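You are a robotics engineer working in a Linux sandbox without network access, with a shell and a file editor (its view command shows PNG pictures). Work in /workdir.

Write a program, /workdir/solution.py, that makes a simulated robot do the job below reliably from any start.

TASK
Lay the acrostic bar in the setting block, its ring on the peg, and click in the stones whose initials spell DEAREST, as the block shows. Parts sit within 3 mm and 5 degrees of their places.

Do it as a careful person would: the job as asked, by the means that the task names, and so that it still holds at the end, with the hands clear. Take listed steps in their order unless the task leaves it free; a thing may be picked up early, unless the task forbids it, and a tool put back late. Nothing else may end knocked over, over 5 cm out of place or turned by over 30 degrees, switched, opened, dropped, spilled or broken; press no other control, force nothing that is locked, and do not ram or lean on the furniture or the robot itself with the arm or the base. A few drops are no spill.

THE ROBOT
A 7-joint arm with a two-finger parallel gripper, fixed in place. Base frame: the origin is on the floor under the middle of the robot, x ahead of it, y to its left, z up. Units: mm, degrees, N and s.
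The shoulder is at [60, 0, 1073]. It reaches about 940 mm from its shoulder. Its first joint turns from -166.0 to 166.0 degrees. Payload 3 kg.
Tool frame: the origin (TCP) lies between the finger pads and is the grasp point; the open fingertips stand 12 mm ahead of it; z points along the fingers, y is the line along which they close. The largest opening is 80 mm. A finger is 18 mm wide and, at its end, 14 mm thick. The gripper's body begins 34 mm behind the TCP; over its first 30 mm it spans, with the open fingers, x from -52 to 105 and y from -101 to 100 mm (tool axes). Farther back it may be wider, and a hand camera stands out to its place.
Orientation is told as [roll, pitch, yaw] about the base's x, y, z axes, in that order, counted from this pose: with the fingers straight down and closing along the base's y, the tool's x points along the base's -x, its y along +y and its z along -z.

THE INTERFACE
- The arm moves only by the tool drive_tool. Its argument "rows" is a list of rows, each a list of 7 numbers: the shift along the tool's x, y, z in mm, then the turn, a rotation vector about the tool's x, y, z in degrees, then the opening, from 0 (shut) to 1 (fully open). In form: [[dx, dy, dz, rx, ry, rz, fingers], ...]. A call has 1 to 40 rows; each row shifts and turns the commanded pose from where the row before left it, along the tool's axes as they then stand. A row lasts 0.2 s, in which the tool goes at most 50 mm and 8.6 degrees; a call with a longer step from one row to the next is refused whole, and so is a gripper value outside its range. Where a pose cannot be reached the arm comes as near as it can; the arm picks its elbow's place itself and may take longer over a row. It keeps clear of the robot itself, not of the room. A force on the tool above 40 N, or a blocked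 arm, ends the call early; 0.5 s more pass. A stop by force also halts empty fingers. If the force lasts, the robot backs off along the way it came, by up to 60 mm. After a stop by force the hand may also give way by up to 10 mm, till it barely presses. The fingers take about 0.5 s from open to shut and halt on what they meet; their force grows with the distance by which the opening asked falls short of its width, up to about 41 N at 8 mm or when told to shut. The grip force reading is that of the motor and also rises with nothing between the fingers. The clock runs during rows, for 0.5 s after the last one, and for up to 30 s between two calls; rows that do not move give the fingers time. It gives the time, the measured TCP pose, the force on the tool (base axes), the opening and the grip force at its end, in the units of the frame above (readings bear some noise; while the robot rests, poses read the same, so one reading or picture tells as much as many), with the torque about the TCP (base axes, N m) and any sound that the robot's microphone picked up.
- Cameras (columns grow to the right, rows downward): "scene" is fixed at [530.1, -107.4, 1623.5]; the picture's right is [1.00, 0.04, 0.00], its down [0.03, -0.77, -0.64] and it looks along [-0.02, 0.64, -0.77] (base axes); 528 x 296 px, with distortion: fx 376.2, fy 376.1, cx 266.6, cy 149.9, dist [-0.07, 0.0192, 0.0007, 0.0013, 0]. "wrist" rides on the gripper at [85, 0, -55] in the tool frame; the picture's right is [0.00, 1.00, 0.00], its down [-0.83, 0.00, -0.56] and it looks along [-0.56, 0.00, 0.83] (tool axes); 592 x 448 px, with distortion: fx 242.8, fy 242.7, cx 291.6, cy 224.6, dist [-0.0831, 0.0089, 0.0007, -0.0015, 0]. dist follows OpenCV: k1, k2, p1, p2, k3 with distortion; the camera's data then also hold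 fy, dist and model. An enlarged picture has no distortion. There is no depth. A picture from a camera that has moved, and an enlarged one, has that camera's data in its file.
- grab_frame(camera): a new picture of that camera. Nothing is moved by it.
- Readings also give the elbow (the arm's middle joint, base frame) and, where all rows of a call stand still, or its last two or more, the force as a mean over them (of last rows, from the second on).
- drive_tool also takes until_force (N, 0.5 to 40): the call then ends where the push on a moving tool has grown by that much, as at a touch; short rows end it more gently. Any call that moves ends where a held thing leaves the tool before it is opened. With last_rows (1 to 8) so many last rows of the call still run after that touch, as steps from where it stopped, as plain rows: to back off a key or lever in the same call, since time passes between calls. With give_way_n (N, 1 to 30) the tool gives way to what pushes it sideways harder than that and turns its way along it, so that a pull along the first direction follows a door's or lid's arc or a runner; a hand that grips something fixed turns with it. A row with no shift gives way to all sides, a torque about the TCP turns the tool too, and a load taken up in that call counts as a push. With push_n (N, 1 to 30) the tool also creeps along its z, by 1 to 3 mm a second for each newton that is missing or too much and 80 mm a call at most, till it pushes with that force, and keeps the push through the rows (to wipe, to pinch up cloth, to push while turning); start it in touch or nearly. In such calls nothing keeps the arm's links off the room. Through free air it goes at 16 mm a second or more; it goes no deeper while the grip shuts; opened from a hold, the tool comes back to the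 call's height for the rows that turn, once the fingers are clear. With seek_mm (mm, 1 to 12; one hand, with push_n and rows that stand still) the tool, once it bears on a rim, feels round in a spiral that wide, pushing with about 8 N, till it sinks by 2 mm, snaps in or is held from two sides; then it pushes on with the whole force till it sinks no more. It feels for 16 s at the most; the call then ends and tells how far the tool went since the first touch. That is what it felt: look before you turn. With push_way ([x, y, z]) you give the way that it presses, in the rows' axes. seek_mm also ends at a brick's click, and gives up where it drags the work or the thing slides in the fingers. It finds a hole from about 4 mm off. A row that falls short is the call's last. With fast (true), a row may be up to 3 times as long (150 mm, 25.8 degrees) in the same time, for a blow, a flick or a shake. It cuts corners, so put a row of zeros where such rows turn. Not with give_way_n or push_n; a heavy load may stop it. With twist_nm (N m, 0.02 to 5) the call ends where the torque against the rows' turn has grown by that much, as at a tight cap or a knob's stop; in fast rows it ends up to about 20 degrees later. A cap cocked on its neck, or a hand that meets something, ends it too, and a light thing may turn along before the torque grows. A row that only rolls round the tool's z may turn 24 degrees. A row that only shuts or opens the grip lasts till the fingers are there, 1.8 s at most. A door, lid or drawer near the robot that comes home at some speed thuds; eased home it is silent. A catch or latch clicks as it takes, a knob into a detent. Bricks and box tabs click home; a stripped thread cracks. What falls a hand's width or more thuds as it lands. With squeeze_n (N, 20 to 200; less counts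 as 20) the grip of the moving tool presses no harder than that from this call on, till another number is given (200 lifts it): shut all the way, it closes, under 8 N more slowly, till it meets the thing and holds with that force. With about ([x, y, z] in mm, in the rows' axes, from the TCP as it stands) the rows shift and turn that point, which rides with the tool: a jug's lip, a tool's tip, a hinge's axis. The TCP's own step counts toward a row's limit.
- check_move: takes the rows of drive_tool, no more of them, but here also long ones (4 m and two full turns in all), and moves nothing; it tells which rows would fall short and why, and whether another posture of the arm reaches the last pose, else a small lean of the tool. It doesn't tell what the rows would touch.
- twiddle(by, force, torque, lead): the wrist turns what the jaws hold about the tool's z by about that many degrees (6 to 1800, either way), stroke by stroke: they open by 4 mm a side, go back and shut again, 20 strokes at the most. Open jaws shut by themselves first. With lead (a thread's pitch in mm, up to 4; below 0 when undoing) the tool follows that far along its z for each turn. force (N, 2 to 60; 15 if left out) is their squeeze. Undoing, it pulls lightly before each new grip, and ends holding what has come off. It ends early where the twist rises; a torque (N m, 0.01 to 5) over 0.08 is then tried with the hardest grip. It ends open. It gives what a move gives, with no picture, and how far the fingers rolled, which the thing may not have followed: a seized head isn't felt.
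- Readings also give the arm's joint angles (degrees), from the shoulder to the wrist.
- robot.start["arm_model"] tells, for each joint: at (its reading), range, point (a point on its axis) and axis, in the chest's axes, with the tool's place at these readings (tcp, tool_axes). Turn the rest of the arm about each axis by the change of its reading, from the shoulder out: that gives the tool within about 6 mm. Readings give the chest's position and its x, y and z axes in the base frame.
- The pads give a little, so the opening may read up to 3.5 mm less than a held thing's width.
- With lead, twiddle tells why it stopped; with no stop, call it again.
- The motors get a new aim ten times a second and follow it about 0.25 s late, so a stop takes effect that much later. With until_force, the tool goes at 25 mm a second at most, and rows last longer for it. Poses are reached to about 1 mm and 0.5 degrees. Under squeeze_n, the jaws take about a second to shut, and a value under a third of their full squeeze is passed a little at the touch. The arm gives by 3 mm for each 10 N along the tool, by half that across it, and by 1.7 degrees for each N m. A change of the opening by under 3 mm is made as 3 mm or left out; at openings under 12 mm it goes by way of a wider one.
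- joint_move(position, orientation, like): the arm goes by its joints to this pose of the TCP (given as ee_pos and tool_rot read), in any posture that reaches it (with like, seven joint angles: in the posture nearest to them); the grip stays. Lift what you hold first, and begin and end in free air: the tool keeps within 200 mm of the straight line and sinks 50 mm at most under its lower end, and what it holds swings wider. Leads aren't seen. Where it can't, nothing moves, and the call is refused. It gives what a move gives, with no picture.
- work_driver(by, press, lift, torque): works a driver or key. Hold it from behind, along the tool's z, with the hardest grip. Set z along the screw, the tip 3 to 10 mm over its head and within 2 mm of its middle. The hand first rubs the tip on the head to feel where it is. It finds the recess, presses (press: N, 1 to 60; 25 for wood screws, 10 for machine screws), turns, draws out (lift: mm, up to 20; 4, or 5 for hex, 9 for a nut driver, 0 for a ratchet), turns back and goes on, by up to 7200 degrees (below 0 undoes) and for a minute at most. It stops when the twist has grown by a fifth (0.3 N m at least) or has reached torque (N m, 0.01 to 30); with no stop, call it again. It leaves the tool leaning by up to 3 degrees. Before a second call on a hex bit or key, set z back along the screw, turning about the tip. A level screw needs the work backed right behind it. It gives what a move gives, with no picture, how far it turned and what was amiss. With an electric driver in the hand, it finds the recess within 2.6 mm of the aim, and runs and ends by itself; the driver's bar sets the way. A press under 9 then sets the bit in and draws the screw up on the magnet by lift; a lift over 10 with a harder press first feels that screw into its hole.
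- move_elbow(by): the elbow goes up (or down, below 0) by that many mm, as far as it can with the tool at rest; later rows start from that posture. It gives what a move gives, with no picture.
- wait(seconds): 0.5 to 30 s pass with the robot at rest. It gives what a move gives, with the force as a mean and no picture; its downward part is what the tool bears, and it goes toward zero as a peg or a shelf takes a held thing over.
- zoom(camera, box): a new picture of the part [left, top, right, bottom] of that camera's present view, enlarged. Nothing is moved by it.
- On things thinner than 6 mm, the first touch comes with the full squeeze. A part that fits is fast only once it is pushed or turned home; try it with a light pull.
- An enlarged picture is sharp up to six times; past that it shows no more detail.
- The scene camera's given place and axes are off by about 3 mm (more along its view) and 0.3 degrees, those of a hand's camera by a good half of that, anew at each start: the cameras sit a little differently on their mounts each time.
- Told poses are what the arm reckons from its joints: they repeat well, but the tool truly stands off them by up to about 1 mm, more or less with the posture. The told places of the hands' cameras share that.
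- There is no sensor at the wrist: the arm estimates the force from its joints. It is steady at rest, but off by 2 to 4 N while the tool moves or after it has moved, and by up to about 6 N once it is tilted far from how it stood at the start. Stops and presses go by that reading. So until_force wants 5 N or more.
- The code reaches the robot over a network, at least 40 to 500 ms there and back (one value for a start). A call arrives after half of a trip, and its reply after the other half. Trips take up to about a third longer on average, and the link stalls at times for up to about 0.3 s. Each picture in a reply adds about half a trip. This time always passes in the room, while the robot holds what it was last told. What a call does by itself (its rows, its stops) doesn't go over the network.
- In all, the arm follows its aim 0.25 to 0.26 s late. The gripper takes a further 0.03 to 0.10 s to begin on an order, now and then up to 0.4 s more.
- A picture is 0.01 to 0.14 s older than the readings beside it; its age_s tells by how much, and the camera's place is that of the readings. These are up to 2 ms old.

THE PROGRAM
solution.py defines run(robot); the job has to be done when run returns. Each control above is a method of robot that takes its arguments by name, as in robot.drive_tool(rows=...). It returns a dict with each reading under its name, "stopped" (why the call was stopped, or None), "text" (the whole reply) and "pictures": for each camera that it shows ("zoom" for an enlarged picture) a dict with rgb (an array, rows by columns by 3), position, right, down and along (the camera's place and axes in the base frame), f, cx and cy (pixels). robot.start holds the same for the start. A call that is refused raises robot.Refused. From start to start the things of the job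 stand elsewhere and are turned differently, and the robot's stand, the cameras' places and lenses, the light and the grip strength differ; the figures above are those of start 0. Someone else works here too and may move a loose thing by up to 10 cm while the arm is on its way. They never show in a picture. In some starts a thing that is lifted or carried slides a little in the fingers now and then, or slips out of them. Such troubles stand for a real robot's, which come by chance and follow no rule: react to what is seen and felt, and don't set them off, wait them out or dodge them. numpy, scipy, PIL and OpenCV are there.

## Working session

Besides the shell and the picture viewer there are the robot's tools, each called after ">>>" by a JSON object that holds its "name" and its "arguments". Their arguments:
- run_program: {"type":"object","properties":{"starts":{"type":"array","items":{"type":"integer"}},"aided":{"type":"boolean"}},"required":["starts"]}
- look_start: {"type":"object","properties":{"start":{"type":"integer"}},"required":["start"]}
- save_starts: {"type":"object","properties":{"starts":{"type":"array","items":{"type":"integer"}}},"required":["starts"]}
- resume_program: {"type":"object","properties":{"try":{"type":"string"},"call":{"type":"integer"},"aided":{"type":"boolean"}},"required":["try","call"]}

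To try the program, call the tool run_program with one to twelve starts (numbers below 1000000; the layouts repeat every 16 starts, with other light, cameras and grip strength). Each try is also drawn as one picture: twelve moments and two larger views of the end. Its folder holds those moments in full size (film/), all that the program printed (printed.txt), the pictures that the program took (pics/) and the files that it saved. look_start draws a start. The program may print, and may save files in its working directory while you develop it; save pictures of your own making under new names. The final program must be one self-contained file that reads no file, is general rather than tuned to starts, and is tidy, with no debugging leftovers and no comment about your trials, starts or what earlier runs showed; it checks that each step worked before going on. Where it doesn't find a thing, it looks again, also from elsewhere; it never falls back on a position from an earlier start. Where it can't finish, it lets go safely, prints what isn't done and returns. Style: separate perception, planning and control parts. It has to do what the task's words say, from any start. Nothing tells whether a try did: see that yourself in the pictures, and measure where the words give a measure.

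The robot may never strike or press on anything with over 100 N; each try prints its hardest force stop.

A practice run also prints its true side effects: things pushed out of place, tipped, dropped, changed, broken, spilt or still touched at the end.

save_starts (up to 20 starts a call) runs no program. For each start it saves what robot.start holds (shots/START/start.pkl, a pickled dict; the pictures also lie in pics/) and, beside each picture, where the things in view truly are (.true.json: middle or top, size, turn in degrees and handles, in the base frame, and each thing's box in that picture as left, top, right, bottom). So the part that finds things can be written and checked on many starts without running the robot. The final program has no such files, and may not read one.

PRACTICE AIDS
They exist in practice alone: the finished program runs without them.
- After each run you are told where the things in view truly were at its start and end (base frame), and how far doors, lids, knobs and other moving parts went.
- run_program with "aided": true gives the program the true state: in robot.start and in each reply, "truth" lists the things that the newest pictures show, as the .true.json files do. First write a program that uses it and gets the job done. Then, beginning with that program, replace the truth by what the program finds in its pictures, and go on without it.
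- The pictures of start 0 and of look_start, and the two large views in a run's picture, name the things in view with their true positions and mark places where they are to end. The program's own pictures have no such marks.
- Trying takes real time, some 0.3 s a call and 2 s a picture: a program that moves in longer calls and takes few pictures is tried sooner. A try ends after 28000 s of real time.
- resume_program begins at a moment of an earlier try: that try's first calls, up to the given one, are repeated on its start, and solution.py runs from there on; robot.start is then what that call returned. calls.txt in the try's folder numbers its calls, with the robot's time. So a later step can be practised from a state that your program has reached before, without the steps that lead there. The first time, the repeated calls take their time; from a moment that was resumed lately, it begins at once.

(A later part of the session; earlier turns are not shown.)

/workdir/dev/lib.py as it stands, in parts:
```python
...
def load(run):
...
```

View /workdir/tmp/m.png

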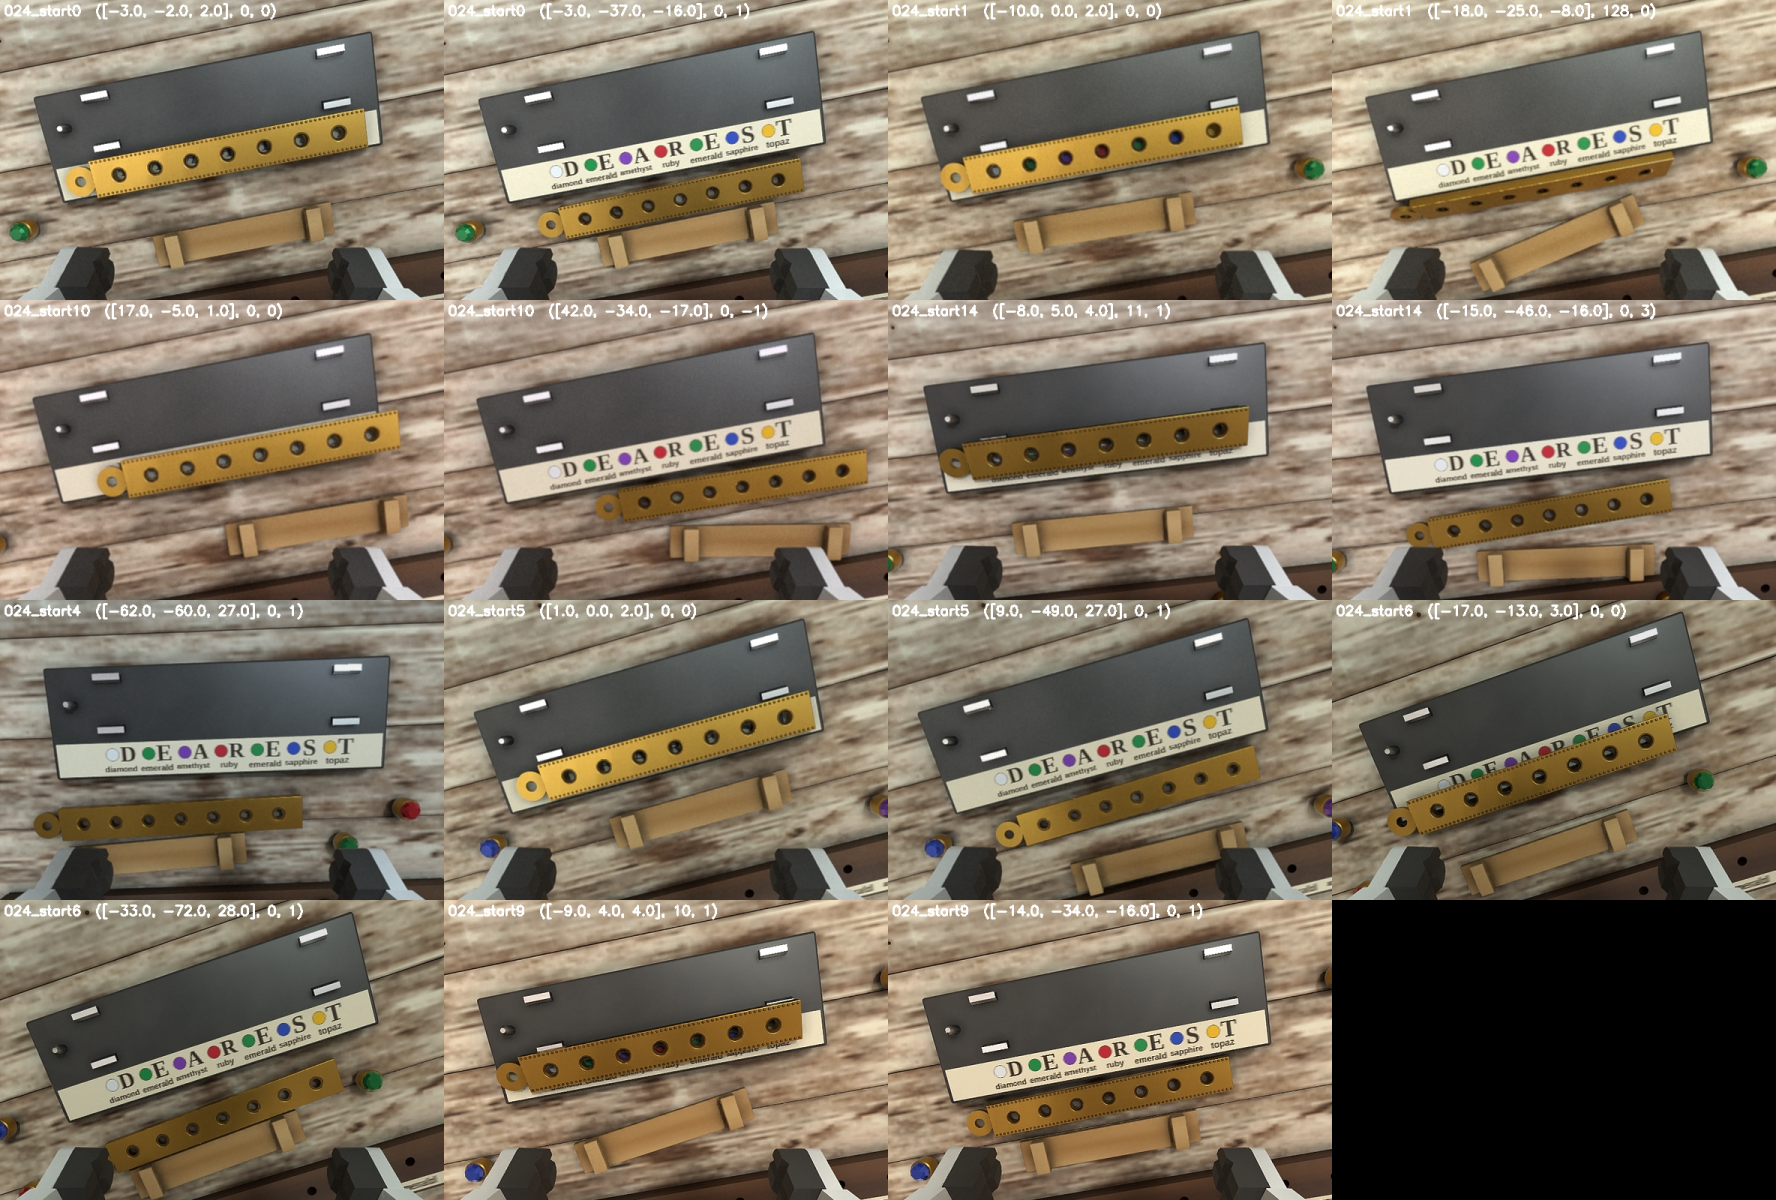

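```bash
cd /workdir/dev && grep -B9 DROPPED ../runs/024_start4/out.txt | cut -c1-300; grep -B7 DROPPED ../runs/024_start5/out.txt | cut -c1-300; python3 - <<'E'
import pickle
with open('/workdir/runs/024_start4/calls.pkl','rb') as f:
    C=[]
    while True:
        try: C.append(pickle.load(f))
        except EOFError: break
import numpy as np
for i,c in enumerate(C):
    t=[t for t in c[2].get('truth',[]) if t['name']=='acrostic bar']
    if 34<i<52: print(i,c[0],t and t[0]['centre'], [r[6] for r in c[1].get('rows',[])][:16])
E
```

```text
 #39 4 {'until_force': 8.0} [373.6, 540.2, 799.0] [0.8, -0.4, 135.9] w 35.9 0.0 F [0.1, -0.5, 0.9] t 58.9 
 #40 3 {'until_force': 8.0} [373.3, 540.1, 792.6] [0.5, -0.1, 135.4] w 35.9 0.1 F [0.2, -0.2, 1.8] t 60.2 
 #41 5 {'until_force': 8.0} [373.6, 541.2, 784.7] [0.8, -0.5, 135.9] w 35.9 0.0 F [0.2, -0.3, 1.5] t 62.0 
 #42 2 {'squeeze_n': 50.0} [373.6, 541.2, 784.7] [0.8, -0.4, 135.9] w 23.5 28.2 F [0.4, -0.2, 1.5] t 63.3 
 #43 6  [373.4, 540.5, 816.5] [0.5, -0.2, 135.9] w 23.5 28.0 F [0.1, -0.7, -1.0] t 65.3 
 #44 10  [436.0, 553.6, 817.2] [0.1, -0.2, 135.3] w 0.0 21.7 F [-0.2, -0.6, -0.2] t 67.2 ['stopped in row 7: the held thing left the tool; the commanded pose is now the measured one']
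 #45 18  [438.3, 508.5, 872.6] [0.3, 24.9, -137.0] w 79.9 0.1 F [0.2, -1.6, 0.8] t 71.6 
 #46 zoom
 #47 grab_frame
DROPPED 6.85 rest y [-53.55, -59.77] ([-62.0, -60.0, 27.0], 0, 1)
 #39 2 {'squeeze_n': 50.0} [535.6, 391.7, 784.7] [0.2, 0.6, -44.1] w 23.5 34.3 F [0.2, 0.7, -1.2] t 49.5 
 #40 6  [535.8, 392.2, 816.7] [0.6, 0.2, -44.1] w 23.5 34.7 F [0.7, -0.3, -2.2] t 51.3 
 #41 7  [582.0, 451.5, 816.3] [0.0, 0.6, -44.8] w 28.6 0.0 F [-0.8, -0.5, -0.7] t 53.2 
 #42 40  [539.2, 407.1, 873.7] [0.2, 25.3, -150.0] w 79.6 0.0 F [-1.4, 1.5, -1.7] t 61.9 
 #43 1  [539.4, 407.1, 873.6] [0.2, 25.2, -150.3] w 79.6 0.1 F [-1.5, 0.6, -0.7] t 62.6 
 #44 zoom
 #45 grab_frame
DROPPED 14.66 rest y [16.51, -49.23] ([1.0, 0.0, 2.0], 0, 0)
--
 #73 2 {'squeeze_n': 50.0} [566.2, 431.5, 792.4] [0.6, 0.1, -45.1] w 23.5 33.8 F [-0.4, -0.1, 1.9] t 98.8 
 #74 10  [535.5, 391.7, 817.3] [0.7, 0.2, -44.1] w 23.5 34.0 F [2.0, 1.4, -2.5] t 101.3 
 #75 7  [579.2, 448.8, 817.5] [0.3, -0.2, -45.1] w 28.6 0.2 F [-0.5, 0.7, -0.1] t 103.3 
 #76 40  [541.2, 408.2, 871.7] [0.2, 24.7, -156.1] w 80.1 0.0 F [-1.0, 0.5, -0.6] t 111.9 
 #77 2  [540.1, 406.7, 872.4] [0.2, 24.9, -150.4] w 80.1 0.0 F [0.4, 0.1, -2.3] t 112.8 
 #78 zoom
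 #79 grab_frame
DROPPED -12.47 rest y [16.51, -49.23] ([9.0, -49.0, 27.0], 0, 1)
35 drive_tool [377.0, 536.0, 774.0] [1.0, 1.0]
36 zoom [377.0, 536.0, 774.0] []
37 drive_tool [377.0, 536.0, 774.0] [0.45, 0.45, 0.45, 0.45, 0.45, 0.45, 0.45, 0.45, 0.45, 0.45, 0.45, 0.45, 0.45, 0.45]
38 zoom [377.0, 536.0, 774.0] []
39 drive_tool [377.0, 536.0, 774.0] [0.45, 0.45, 0.45, 0.45]
40 drive_tool [377.0, 536.0, 774.0] [0.45, 0.45, 0.45]
41 drive_tool [377.0, 536.0, 774.0] [0.45, 0.45, 0.45, 0.45, 0.45]
42 drive_tool [378.0, 537.0, 774.0] [0.0, 0.0]
43 drive_tool [378.0, 536.0, 806.0] [0.0, 0.0, 0.0, 0.0, 0.0, 0.0]
44 drive_tool [] [0.0, 0.0, 0.0, 0.0, 0.0, 0.0, 0.0, 0.36, 0.36, 0.36]
45 drive_tool [] [1.0, 1.0, 1.0, 1.0, 1.0, 1.0, 1.0, 1.0, 1.0, 1.0, 1.0, 1.0, 1.0, 1.0, 1.0, 1.0]
46 zoom [] []
47 grab_frame [] []
48 drive_tool [] [1.0, 1.0, 1.0, 1.0, 1.0, 1.0, 1.0, 1.0, 1.0]
49 zoom [] []
50 zoom [] []
51 drive_tool [] [1.0, 1.0, 1.0, 1.0, 1.0, 1.0]
```

```bash
cd /workdir/dev; ls -la; wc -l p[0-8]*.py; cat dev.sh final.sh
```

```text
total 312
drwxr-xr-x 3 agent agent  4096 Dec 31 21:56 .
drwxr-xr-x 9 agent agent  4096 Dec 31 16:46 ..
-rwxr-xr-x 1 agent agent   643 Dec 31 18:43 L.py
-rw-r--r-- 1 agent agent   574 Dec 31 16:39 a1.py
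-rw-r--r-- 1 agent agent   851 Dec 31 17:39 a10.py
-rw-r--r-- 1 agent agent   395 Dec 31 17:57 a11.py
-rw-r--r-- 1 agent agent   621 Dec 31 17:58 a12.py
-rw-r--r-- 1 agent agent  1944 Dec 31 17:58 a13.py
-rw-r--r-- 1 agent agent   765 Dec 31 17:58 a14.py
-rw-r--r-- 1 agent agent  3603 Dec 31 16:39 a2.py
-rw-r--r-- 1 agent agent   990 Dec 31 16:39 a3.py
-rw-r--r-- 1 agent agent  1293 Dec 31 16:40 a4.py
-rw-r--r-- 1 agent agent  2154 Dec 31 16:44 a5.py
-rw-r--r-- 1 agent agent   512 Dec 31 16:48 a6.py
-rw-r--r-- 1 agent agent   652 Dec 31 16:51 a7.py
-rw-r--r-- 1 agent agent  1547 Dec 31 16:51 a8.py
-rw-r--r-- 1 agent agent   792 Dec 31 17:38 a9.py
-rw-r--r-- 1 agent agent   626 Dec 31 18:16 b1.py
-rw-r--r-- 1 agent agent   761 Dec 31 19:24 b10.py
-rw-r--r-- 1 agent agent  1116 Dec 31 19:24 b11.py
-rw-r--r-- 1 agent agent  1023 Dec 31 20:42 b12.py
-rw-r--r-- 1 agent agent   548 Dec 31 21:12 b13.py
-rw-r--r-- 1 agent agent   274 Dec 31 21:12 b14.py
-rw-r--r-- 1 agent agent   337 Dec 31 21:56 b15.py
-rw-r--r-- 1 agent agent  1377 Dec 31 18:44 b2.py
-rw-r--r-- 1 agent agent   976 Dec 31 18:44 b3.py
-rw-r--r-- 1 agent agent   722 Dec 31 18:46 b4.py
-rw-r--r-- 1 agent agent   416 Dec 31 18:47 b5.py
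-rw-r--r-- 1 agent agent   783 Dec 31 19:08 b6.py
-rw-r--r-- 1 agent agent  1181 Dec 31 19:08 b7.py
-rw-r--r-- 1 agent agent  1250 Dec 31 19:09 b8.py
-rw-r--r-- 1 agent agent   562 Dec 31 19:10 b9.py
drwxr-xr-x 2 agent agent  4096 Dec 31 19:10 bak
-rw-r--r-- 1 agent agent  3405 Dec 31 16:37 base.py
-rwxr-xr-x 1 agent agent    93 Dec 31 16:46 build.sh
-rwxr-xr-x 1 agent agent   110 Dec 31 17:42 dev.sh
-rw-r--r-- 1 agent agent  1956 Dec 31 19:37 devtail.py
-rw-r--r-- 1 agent agent  1581 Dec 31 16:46 e1.py
-rw-r--r-- 1 agent agent  3927 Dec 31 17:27 e2.py
-rw-r--r-- 1 agent agent  3143 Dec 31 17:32 e3.py
-rw-r--r-- 1 agent agent   656 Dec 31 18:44 e4.py
-rwxr-xr-x 1 agent agent   115 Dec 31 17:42 final.sh
-rw-r--r-- 1 agent agent  1565 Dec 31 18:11 lay.py
-rw-r--r-- 1 agent agent  1910 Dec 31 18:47 lib.py
-rw-r--r-- 1 agent agent  2019 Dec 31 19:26 mc.py
-rw-r--r-- 1 agent agent   673 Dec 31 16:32 mont.py
-rw-r--r-- 1 agent agent  3101 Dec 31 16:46 old_arm0.py
-rw-r--r-- 1 agent agent  2723 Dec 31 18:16 p0_head.py
-rw-r--r-- 1 agent agent  5666 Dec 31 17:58 p1_models.py
-rw-r--r-- 1 agent agent  9396 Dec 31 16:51 p2_view.py
-rw-r--r-- 1 agent agent  3809 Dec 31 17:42 p3_block.py
-rw-r--r-- 1 agent agent 10426 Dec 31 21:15 p4_things.py
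-rw-r--r-- 1 agent agent  9227 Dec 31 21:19 p5_plan.py
-rw-r--r-- 1 agent agent 10682 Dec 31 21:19 p6_grasp.py
-rw-r--r-- 1 agent agent  4973 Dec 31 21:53 p7_arm.py
-rw-r--r-- 1 agent agent 25546 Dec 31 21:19 p8_job.py
-rw-r--r-- 1 agent agent   303 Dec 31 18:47 sub.py
-rw-r--r-- 1 agent agent   287 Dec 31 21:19 t238.py
-rw-r--r-- 1 agent agent   608 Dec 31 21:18 t243.py
-rw-r--r-- 1 agent agent  1005 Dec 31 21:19 t244.py
-rw-r--r-- 1 agent agent  1950 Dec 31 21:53 tail_drop1.py
-rw-r--r-- 1 agent agent  1882 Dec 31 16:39 util.py
  100 p0_head.py
  145 p1_models.py
  191 p2_view.py
   95 p3_block.py
  217 p4_things.py
  207 p5_plan.py
  216 p6_grasp.py
  115 p7_arm.py
  533 p8_job.py
 1819 total
#!/bin/bash
cd /workdir/dev; cat p[0-8]*.py devtail.py > ../solution.py; python3 -m py_compile ../solution.py
#!/bin/bash
cd /workdir/dev; cat p[0-8]*.py | grep -v '#D$' > ../solution.py; python3 -m py_compile ../solution.py
```

```bash
cd /workdir/dev; cat p0_head.py p1_models.py p2_view.py
```

```text
"""Lay the acrostic bar in the setting block and click in the stones D-E-A-R-E-S-T.

The file has four parts: geometry and part models, perception, planning, control.
Lengths are in mm, angles in degrees, forces in N; the frame is the robot's base.
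"""
import itertools
import math
from dataclasses import dataclass, field, replace
from functools import cached_property, lru_cache

import cv2
import numpy as np
from scipy.optimize import least_squares
from scipy.spatial.transform import Rotation

# ======================================================================
# Geometry
# ======================================================================

UP = np.array([0.0, 0.0, 1.0])
FINGERS_DOWN = np.diag([-1.0, 1.0, -1.0])


def unit(v):
    return v / np.maximum(np.linalg.norm(v, axis=-1, keepdims=True), 1e-9)


def turn(axis, angle):
    """Matrix of a turn about 'x', 'y' or 'z'."""
    c, s = math.cos(math.radians(angle)), math.sin(math.radians(angle))
    return np.array({"x": [[1, 0, 0], [0, c, -s], [0, s, c]],
                     "y": [[c, 0, s], [0, 1, 0], [-s, 0, c]],
                     "z": [[c, -s, 0], [s, c, 0], [0, 0, 1]]}[axis], float)


def spin(vector):
    """Matrix of a rotation vector."""
    return Rotation.from_rotvec(vector, degrees=True).as_matrix()


def wrap(angle):
    return (angle + 180.0) % 360.0 - 180.0


def bearing(v):
    return math.degrees(math.atan2(v[1], v[0]))


def angle_between(a, b):
    return math.degrees(math.acos(np.clip(unit(a) @ unit(b), -1.0, 1.0)))


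@dataclass
class Pose:
    """A rigid frame: origin p, and axes as the columns of R."""
    p: np.ndarray
    R: np.ndarray

    def __call__(self, points):
        return np.asarray(points, float) @ self.R.T + self.p

    def __matmul__(self, other):
        return Pose(self(other.p), self.R @ other.R)

    def local(self, points):
        return (np.asarray(points, float) - self.p) @ self.R

    def inverse(self):
        return Pose(-self.p @ self.R, self.R.T)

    def shifted(self, offset):
        return Pose(self.p + offset, self.R)

    def nudged(self, step):
        """Shifted and turned by six numbers given in its own axes."""
        return self @ Pose(np.asarray(step[:3], float), spin(step[3:6]))

    def turned_about(self, pivot, R):
        """Turned about a point, both given in its own axes."""
        return self @ Pose(pivot - R @ pivot, R)

    @property
    def axis(self):
        return self.R[:, 2]

    @property
    def yaw(self):
        return bearing(self.R[:, 0])

    @property
    def lean(self):
        return angle_between(self.axis, UP)


def level_pose(p, yaw):
    return Pose(np.array(p, float), turn("z", yaw))


IDENTITY = level_pose((0, 0, 0), 0)


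# ======================================================================
# Part models
# ======================================================================

WORD = ("diamond", "emerald", "amethyst", "ruby", "emerald", "sapphire", "topaz")
PITCH = 23.0
ROW = np.array([(PITCH * (i - 3), 0.0, 0.0) for i in range(len(WORD))])

# Stone: origin in the middle of the cup, z from the pin to the gem.
CUP_HALF = 4.0
PIN_LENGTH = 5.0
STONE_PROFILE = np.array([(-9.0, 1.9), (-7.9, 2.95), (-4.0, 2.95), (-3.95, 7.5),   # (z, radius)
                          (3.45, 7.5), (4.2, 6.6), (6.85, 5.25), (8.05, 3.45)])


def circle(centre, radius, count):
    """Points and tangents of a level circle."""
    a = (np.arange(count) + 0.5) * 2 * np.pi / count
    out = np.stack([np.cos(a), np.sin(a), 0 * a], 1)
    return centre + radius * out, np.cross(UP, out)


def segment(a, b, count):
    """Points and tangents of a straight edge."""
    a, b = np.array(a, float), np.array(b, float)
    t = (np.arange(count)[:, None] + 0.5) / count
    return a + t * (b - a), np.tile(unit(b - a), (count, 1))


def joined(edges):
    return tuple(np.concatenate(part) for part in zip(*edges))


def in_sight_on_stone(points, eye):
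    """Which points of a stone are not hidden by the stone itself."""
    path = points[:, None] + np.linspace(0.7, 18, 30)[:, None] * unit(eye - points)[:, None]
    radius = np.interp(path[..., 2], *STONE_PROFILE.T, left=0, right=0)
    return ~(np.hypot(path[..., 0], path[..., 1]) < radius - 0.12).any(1)


def stone_edges(eye):
    """The rims and the outline of a stone that show from eye (stone frame)."""
    edges = [circle(UP * z, radius, count)
             for (z, radius), count in zip(STONE_PROFILE, (16, 16, 24, 40, 40, 36, 20, 24))]
    toward = math.atan2(eye[1], eye[0])
    for i, count in ((1, 4), (3, 7), (5, 2), (6, 1)):
        (z0, r0), (z1, r1) = STONE_PROFILE[i:i + 2]
        cosine = (r0 + (eye[2] - z0) * (r1 - r0) / (z1 - z0)) / max(np.hypot(*eye[:2]), 1e-6)
        if abs(cosine) < 1:
            for a in toward + math.acos(cosine) * np.array([1, -1]):
                out = np.array([math.cos(a), math.sin(a), 0])
                edges.append(segment(r0 * out + z0 * UP, r1 * out + z1 * UP, count))
    points, tangents = joined(edges)
    seen = in_sight_on_stone(points, eye)
    return points[seen], tangents[seen]


def stone_surface(eye, heights):
    """Points on a stone's side at these heights that face eye (stone frame)."""
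    points, normals = [], []
    for z in heights:
        below, radius, above = np.interp(z + np.array([-0.1, 0, 0.1]), *STONE_PROFILE.T)
        ring, tangents = circle(z * UP, radius, 20)
        points.append(ring)
        normals.append(unit(np.cross(tangents, UP) + UP * (below - above) / 0.2))
    points, normals = np.concatenate(points), np.concatenate(normals)
    points = points[(normals * unit(eye - points)).sum(1) > 0.3]
    return points[in_sight_on_stone(points, eye)]


def stone_metal(eye):
    """Points of a stone's golden cup and pin that show from eye."""
    if eye[2] < -0.3 * np.linalg.norm(eye):
        ends = np.concatenate([circle(-4 * UP, radius, 16)[0] for radius in (4.0, 6.0)])
    else:
        ends = circle(3.85 * UP, 7.1, 20)[0]
    return np.concatenate([stone_surface(eye, (-6.0, -2.5, 0.0, 2.5)), ends[in_sight_on_stone(ends, eye)]])


def stone_gem(eye):
    """Points of a stone's gem that show from eye."""
    points = stone_surface(eye, (4.9, 5.6, 6.3, 7.4))
    if eye[2] > 0.3 * np.linalg.norm(eye):
        points = np.concatenate([points] + [circle(8.05 * UP, radius, 12)[0] for radius in (1.2, 2.6)])
    return points


def resting_height(lean):
    """How high the cup's middle is when a stone leans that much on a level top."""
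    heights, radii = STONE_PROFILE.T
    return float(np.max(radii * math.sin(math.radians(lean)) - heights * math.cos(math.radians(lean))))


# The leans in which a stone can rest: on its pin, on pin and cup, on its side, on the gem's
# flank, on the gem's top.
RESTING_LEANS = (0.0, 46.0, 90.0, 132.0, 180.0)


# Block: origin at the middle dot of its legend, x from D to T, y toward the bar's bed.
BLOCK_HEIGHT = 18.0
BLOCK_MIDDLE = (-1.0, 19.4)
BLOCK_HALF = (106.0, 35.0)
PEG = np.array([-90.0, 31.5, 9.0])
DOT_RADIUS = 4.15


def legend_edges(_eye):
    return joined([circle(dot, DOT_RADIUS, 24) for dot in ROW[1:]])


# Bar: origin on its top at the middle socket, the ring toward -x.
BAR_HALF = (86.0, 12.0)
BAR_THICKNESS = 6.0
RING = np.array([-95.0, 0.0, -2.0])
BAR_ON_BLOCK = level_pose((PEG[0] - RING[0], PEG[1], BAR_THICKNESS), 0)


def bar_edges(eye, filled=()):
    """The edges of the bar that show from eye (bar frame), without the filled sockets."""
    x, y = BAR_HALF
    edges = [segment((-x, y, 0), (x, y, 0), 50), segment((-x, -y, 0), (x, -y, 0), 50),
             segment((x, -y, 0), (x, y, 0), 10), circle(RING, 3.5, 20)]
    rim, tangents = circle(RING, 9.4, 40)
    edges.append((rim[rim[:, 0] < -x - 3], tangents[rim[:, 0] < -x - 3]))
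    edges += [circle(socket, 4.4, 20) for i, socket in enumerate(ROW) if i not in filled]
    return joined(edges)


# The rest on which the bar lies at first.
REST_HALF = (65.0, 12.0)
REST_HEIGHT = 11.0

# Stone stand: origin in the middle of its top, the name strip toward -y.
STAND_HALF = (164.0, 20.0)
STAND_HEIGHT = 10.0
STAND_STRIP = (-18.5, -9.0)


def stand_edges(_eye):
    x, y = STAND_HALF
    return joined([segment((-x, v, 0), (x, v, 0), 30) for v in (*STAND_STRIP, y)]
                  + [segment((u, -y, 0), (u, y, 0), 10) for u in (-x, x)]
                  + [circle((36.0 * i, 5.0, 0), 3.1, 10) for i in range(-4, 5)])


# ======================================================================
# Perception: pictures and edge fitting
# ======================================================================

EDGE_STEP = 0.03    # a step of this share of the brightness counts as half an edge


class View:
    """One picture with the camera that took it."""

    def __init__(self, picture, mount=IDENTITY):
        self.rgb = np.ascontiguousarray(picture["rgb"], np.uint8)
        axes = np.stack([picture[k] for k in ("right", "down", "along")], 1).astype(float)
        self.told = Pose(np.array(picture["position"], float), axes)
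        self.pose = self.told @ mount
        self.focal = np.array([picture["f"], picture.get("fy", picture["f"])], float)
        self.centre = np.array([picture["cx"], picture["cy"]], float)
        self.dist = np.array(picture.get("dist", np.zeros(5)), float)
        self.size = np.array(self.rgb.shape[1::-1])

    def project(self, points, pose=None):
        local = (pose or self.pose).local(points)
        flat = np.clip(local[..., :2] / np.maximum(local[..., 2:], 1e-3), -2.2, 2.2)
        if self.dist.any():
            k1, k2, p1, p2, k3 = self.dist
            x, y = flat[..., 0], flat[..., 1]
            r = x * x + y * y
            gain = 1 + r * (k1 + r * (k2 + r * k3))
            flat = np.stack([x * gain + 2 * p1 * x * y + p2 * (r + 2 * x * x),
                             y * gain + 2 * p2 * x * y + p1 * (r + 2 * y * y)], -1)
        return flat * self.focal + self.centre

    def rays(self, pixels):
        flat = (np.asarray(pixels, float) - self.centre) / self.focal
        if self.dist.any():
            flat = cv2.undistortPoints(flat.reshape(-1, 1, 2), np.eye(3), self.dist).reshape(flat.shape)
        return unit(np.concatenate([flat, np.ones_like(flat[..., :1])], -1) @ self.pose.R.T)

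    def at_height(self, pixels, z):
        rays = self.rays(pixels)
        return self.pose.p + rays * (z - self.pose.p[2]) / rays[..., 2:]

    def scale(self, points):
        """Pixels per mm at these points."""
        return self.focal[0] / np.maximum(self.pose.local(points)[..., 2], 1.0)

    def holds(self, pixels, margin=1.0):
        return ((pixels >= margin) & (pixels <= self.size - 1 - margin)).all(-1)

    def sample(self, pixels, image):
        return cv2.remap(image, pixels.astype(np.float32), None, cv2.INTER_LINEAR,
                         borderMode=cv2.BORDER_REPLICATE)

    @cached_property
    def smooth(self):
        return cv2.GaussianBlur(self.rgb.astype(np.float32), (0, 0), 1.0)

    @cached_property
    def opponent(self):
        """Brightness and two colour differences, in which edges are sought."""
        return self.smooth @ np.float32([[1 / 3, 1, 0], [1 / 3, -1, 1], [1 / 3, 0, -1]])

    @cached_property
    def features(self):
        """Log brightness, redness and yellowness; the last two without the colour cast."""
        r, g, b = np.moveaxis(np.log(self.smooth + 10.0), -1, 0)
        features = np.stack([(r + g + b) / 3, r - g, g - b], -1)
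        usual = np.median(features[::4, ::4, 1:].reshape(-1, 2), axis=0)
        features[..., 1:] -= 0.7 * np.clip(usual, -0.1, 0.2)
        return features

    @cached_property
    def gold(self):
        """Near 1 on gold, near 0 on wood, steel and paper."""
        redness, yellowness = self.features[..., 1], self.features[..., 2]
        return np.clip((yellowness - redness - 0.12) / 0.25, 0, 1) * (redness > -0.2)

    @cached_property
    def edge_maps(self):
        """For each of eight directions, how clearly a sharp edge faces that way."""
        fine, broad = self.opponent, cv2.GaussianBlur(self.opponent, (0, 0), 3.0)
        gx, gy = (cv2.Sobel(fine - broad, cv2.CV_32F, *d) / 4 for d in ((1, 0), (0, 1)))
        along, across = (gx * gx - gy * gy).sum(2), 2 * (gx * gy).sum(2)
        energy = np.hypot(along, across) + 1e-6
        strength = energy / (energy + (EDGE_STEP * (broad[..., 0] + 25)) ** 2)
        return [strength * np.maximum((along * math.cos(a) + across * math.sin(a)) / energy, 0) ** 2
                for a in np.arange(8) * np.pi / 4]


def edge_pixels(view, points, tangents):
    """Where model edges fall in a picture, with their normals there."""
    pixels = view.project(points)
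    along = unit(view.project(points + 0.1 * tangents) - pixels)
    return pixels, along[:, ::-1] * (1, -1)


def find_edges(view, points, tangents, reach):
    """Searches across model edges for the nearest sharp step in the picture.

    Returns the pixels found, the normals searched along, and each step's strength (0 to 1).
    """
    pixels, normals = edge_pixels(view, points, tangents)
    span = max(2.0, reach * float(np.median(view.scale(points))))
    steps = np.arange(-math.ceil(span) - 5, math.ceil(span) + 5.1, 0.5)
    lines = pixels[:, None] + steps[:, None] * normals[:, None]
    sideways = normals[:, None, ::-1] * (1.5, -1.5)
    profile = sum(view.sample(lines + k * sideways, view.opponent) for k in (-1, 0, 1)) / 3
    fine = np.linalg.norm(profile[:, 12:-8] - profile[:, 8:-12], axis=2)
    broad = np.linalg.norm(profile[:, 20:] - profile[:, :-20], axis=2) / 5
    sharp = np.maximum(fine - broad, 0) / (profile[:, 10:-10, 0] + 25)
    steps = steps[10:-10]
    merit = np.sqrt(sharp) * np.exp(-0.5 * (steps / span) ** 2)
    merit[:, 1:-1] *= (fine[:, 1:-1] >= fine[:, 2:]) & (fine[:, 1:-1] >= fine[:, :-2])
    rows, best = np.arange(len(points)), 1 + merit[:, 1:-1].argmax(1)
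    before, peak, after = (fine[rows, best + k] for k in (-1, 0, 1))
    offset = steps[best] + np.clip(0.25 * (after - before) / (2 * peak - before - after + 1e-6), -0.5, 0.5)
    strength = sharp[rows, best] ** 2 * (merit[rows, best] > 0)
    strength = strength / (strength + EDGE_STEP ** 2) * view.holds(pixels, 4)
    return pixels + offset[:, None] * normals, normals, strength


def slide_to_edges(view, edges_from, poses, span, gold_from=None):
    """Slides each guessed pose level, by up to span, to where its edges fit best.

    gold_from(eye) may give model points that should look golden.
    Returns (score, pose) pairs, the best first.
    """
    scale = float(view.scale(poses[0].p))
    stride = max(1, round(0.35 * scale))
    reach = stride * math.ceil(span * scale / stride)
    slack = np.ones((2 * stride - 1, 2 * stride - 1), np.uint8)
    maps = [cv2.GaussianBlur(cv2.dilate(m, slack), (0, 0), 0.7 * stride) for m in view.edge_maps]
    maps = [np.pad(m, reach) for m in maps + [view.gold]]

    def summed(pixels, layers):
        total = np.zeros((2 * reach // stride + 1,) * 2, np.float32)
        shown = view.holds(pixels)
        for (u, v), layer in zip(np.rint(pixels[shown]).astype(int), layers[shown]):
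            total += maps[layer][v:v + 2 * reach + 1:stride, u:u + 2 * reach + 1:stride]
        return total / max(len(pixels), 1)

    results = []
    for pose in poses:
        eye = pose.local(view.pose.p)
        points, tangents = edges_from(eye)
        pixels, normals = edge_pixels(view, pose(points), tangents @ pose.R.T)
        score = summed(pixels, np.rint(np.arctan2(normals[:, 1], normals[:, 0]) * 8 / np.pi).astype(int) % 8)
        if gold_from:
            pixels = view.project(pose(gold_from(eye)))
            score += 0.3 * summed(pixels, np.full(len(pixels), 8))
        v, u = np.unravel_index(score.argmax(), score.shape)
        middle = view.project(pose.p) + stride * np.array([u, v]) - reach
        results.append((float(score.max()), Pose(view.at_height(middle, pose.p[2]), pose.R)))
    return sorted(results, key=lambda result: -result[0])


def fit_edges(views, edges_from, pose, prior=None, reaches=(1.5, 1.0, 0.6, 0.4, 0.4)):
    """Moves a model till its edges lie on those in the pictures.

    edges_from(eye) gives the model's edges as seen from eye; prior(pose) gives further
    residuals in mm. Returns the pose and the share of the edges that the pictures bear out.
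    """
    support = 0.0
    for reach in reaches:
        matches = []
        for view in views:
            points, tangents = edges_from(pose.local(view.pose.p))
            placed = pose(points)
            matches.append((view, points, view.scale(placed), view.holds(view.project(placed), 4),
                            *find_edges(view, placed, tangents @ pose.R.T, reach)))

        def misfit(trial):
            return np.concatenate([((view.project(trial(points)) - found) * normals).sum(1) / scale
                                   for view, points, scale, _, found, normals, _ in matches]
                                  + [prior(trial) if prior else []])

        strength = np.concatenate([m[-1] for m in matches])
        error = misfit(pose)
        slope = np.stack([(misfit(pose.nudged(d)) - error) / 0.01 for d in 0.01 * np.eye(6)], 1)
        step, weight, count = np.zeros(6), np.ones(len(error)), len(strength)
        for _ in range(6):
            left = (error + slope @ step)[:count]
            weight[:count] = strength / (1 + (left / (0.4 * reach)) ** 2) ** 2
            normal = slope.T @ (slope * weight[:, None]) + np.diag([0.02] * 3 + [0.002] * 3)
            step = -np.linalg.solve(normal, slope.T @ (error * weight))
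        pose = pose.nudged(step)
        shown = sum(m[3].sum() for m in matches)
        support = float((strength * np.exp(-(left / 0.3) ** 2)).sum() / max(shown, 0.3 * count))
    return pose, support
```

```bash
cd /workdir/dev; cat p7_arm.py
```

```text
# ======================================================================
# Control: the arm
# ======================================================================

TOUCH = 8.0     # N: a push that counts as a touch
SQUEEZE = 50.0  # N: the grip's limit


class Setback(Exception):
    """A step did not work out; the job looks again and retries."""


class Impasse(Setback):
    """Retrying the step would not help."""


def zoom_box(low, high, size):
    """A box of the picture's shape around the pixels low to high, at most six times enlarged."""
    half = size / 2 * np.clip(((high - low) / size).max(), 1 / 6, 1)
    middle = np.clip((low + high) / 2, half, size - half)
    return [int(round(v)) for v in (*(middle - half), *(middle + half))]


class Arm:
    """The arm, its gripper and its hand camera."""

    def __init__(self, robot):
        self.robot = robot
        self.snaps = 0
        self._read(robot.start)
        self.opening = min(self.width, 80.0)
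        self.lens = self._frame("wrist")
        self.camera = self.pose.inverse() @ self.lens.told
        self.mount = IDENTITY

    def _read(self, reply):
        roll, tilt, heading = reply["tool_rot"]
        self.pose = Pose(np.array(reply["ee_pos"], float), tool_axes(heading, tilt, roll))
        self.width = reply["width"]
        self.snaps += sum("snap" in line for line in reply["text"].splitlines() if line.startswith("heard"))

    def _frame(self, camera):
        return View(self.robot.grab_frame(camera=camera)["pictures"][camera])

    @property
    def loaded(self):
        """Whether the fingers are shut on something."""
        return self.opening == 0.0 and self.width > 8.0

    def follow(self, poses, **options):
        """Drives through the poses, one row each, and one more to settle. Returns why it stopped, or None."""
        steps = [a.inverse() @ b for a, b in zip([self.pose] + poses, poses)] + [IDENTITY]
        rows = [[*step.p.tolist(), *Rotation.from_matrix(step.R).as_rotvec(degrees=True).tolist(),
                 self.opening / 80.0] for step in steps]
        for first in range(0, len(rows), 40):
            reply = self.robot.drive_tool(rows=rows[first:first + 40], **options)
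            self._read(reply)
            if reply["stopped"]:
                return reply["stopped"]
        return None

    def slide(self, goal, step, **options):
        """Goes straight to goal, by step in each row."""
        return self.follow(glide(self.pose, goal, step), **options)

    def rise(self, height):
        self.slide(self.pose.shifted(height * UP), 7.0)

    def lower(self, goal, clear, beyond=0.0):
        """Lines up at clear above goal, then goes down to beyond under it, or to a touch.

        Each stage mends the error of the last. Returns how far above goal the tool ends.
        """
        for height, step in ((clear + 7.0, 8.0), (clear, 4.0), (-beyond, 1.6 if beyond > 1.0 else 2.5)):
            if self.pose.p[2] > goal.p[2] + height + 2.0:
                if self.slide(goal.shifted(height * UP), step, until_force=TOUCH):
                    break
        return self.pose.p[2] - goal.p[2]

    def push(self, force):
        """Pushes down with this force, then eases off.

        Under load the arm gives away from its shoulder, so the aim leans a little toward it.
        """
        way = -UP - 0.12 * turn("z", outward(self.pose.p))[:, 0]
        self.slide(self.pose.shifted((6.0 + 0.9 * force) * way), 1.0, until_force=force)

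    def wipe(self, shift):
        """Shifts level while bearing down, which drags along what lies under the fingers."""
        self.slide(self.pose.shifted(shift), 1.0, push_n=TOUCH, push_way=(-UP @ self.pose.R).tolist())

    def grip(self, opening):
        """Opens or shuts the fingers without haste; a jolt can halt them, so it may take another go."""
        self.opening = opening
        for _ in range(3):
            if not self.follow([self.pose], squeeze_n=SQUEEZE):
                break

    def look(self, points, margin):
        """An enlarged picture of these points and margin around them."""
        eye = self.pose @ self.camera @ self.mount
        points = np.reshape(points, (-1, 3))
        pixels = self.lens.project(points, eye)
        pad = margin * self.lens.focal[0] / max(eye.local(points)[:, 2].min(), 30.0)
        box = zoom_box(pixels.min(0) - pad, pixels.max(0) + pad, self.lens.size)
        return View(self.robot.zoom(camera="wrist", box=box)["pictures"]["zoom"], self.mount)

    def tiles(self, camera):
        """Overlapping enlarged parts of a camera's view, from the middle outward."""
        size = self._frame(camera).size
        middles = grid((1 / 6, 5 / 6, 5), (1 / 6, 5 / 6, 5))
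        for middle in sorted(middles, key=lambda m: np.linalg.norm(m - (0.5, 0.6))):
            box = zoom_box(size * (middle - 1 / 6), size * (middle + 1 / 6), size)
            yield View(self.robot.zoom(camera=camera, box=box)["pictures"]["zoom"])
```

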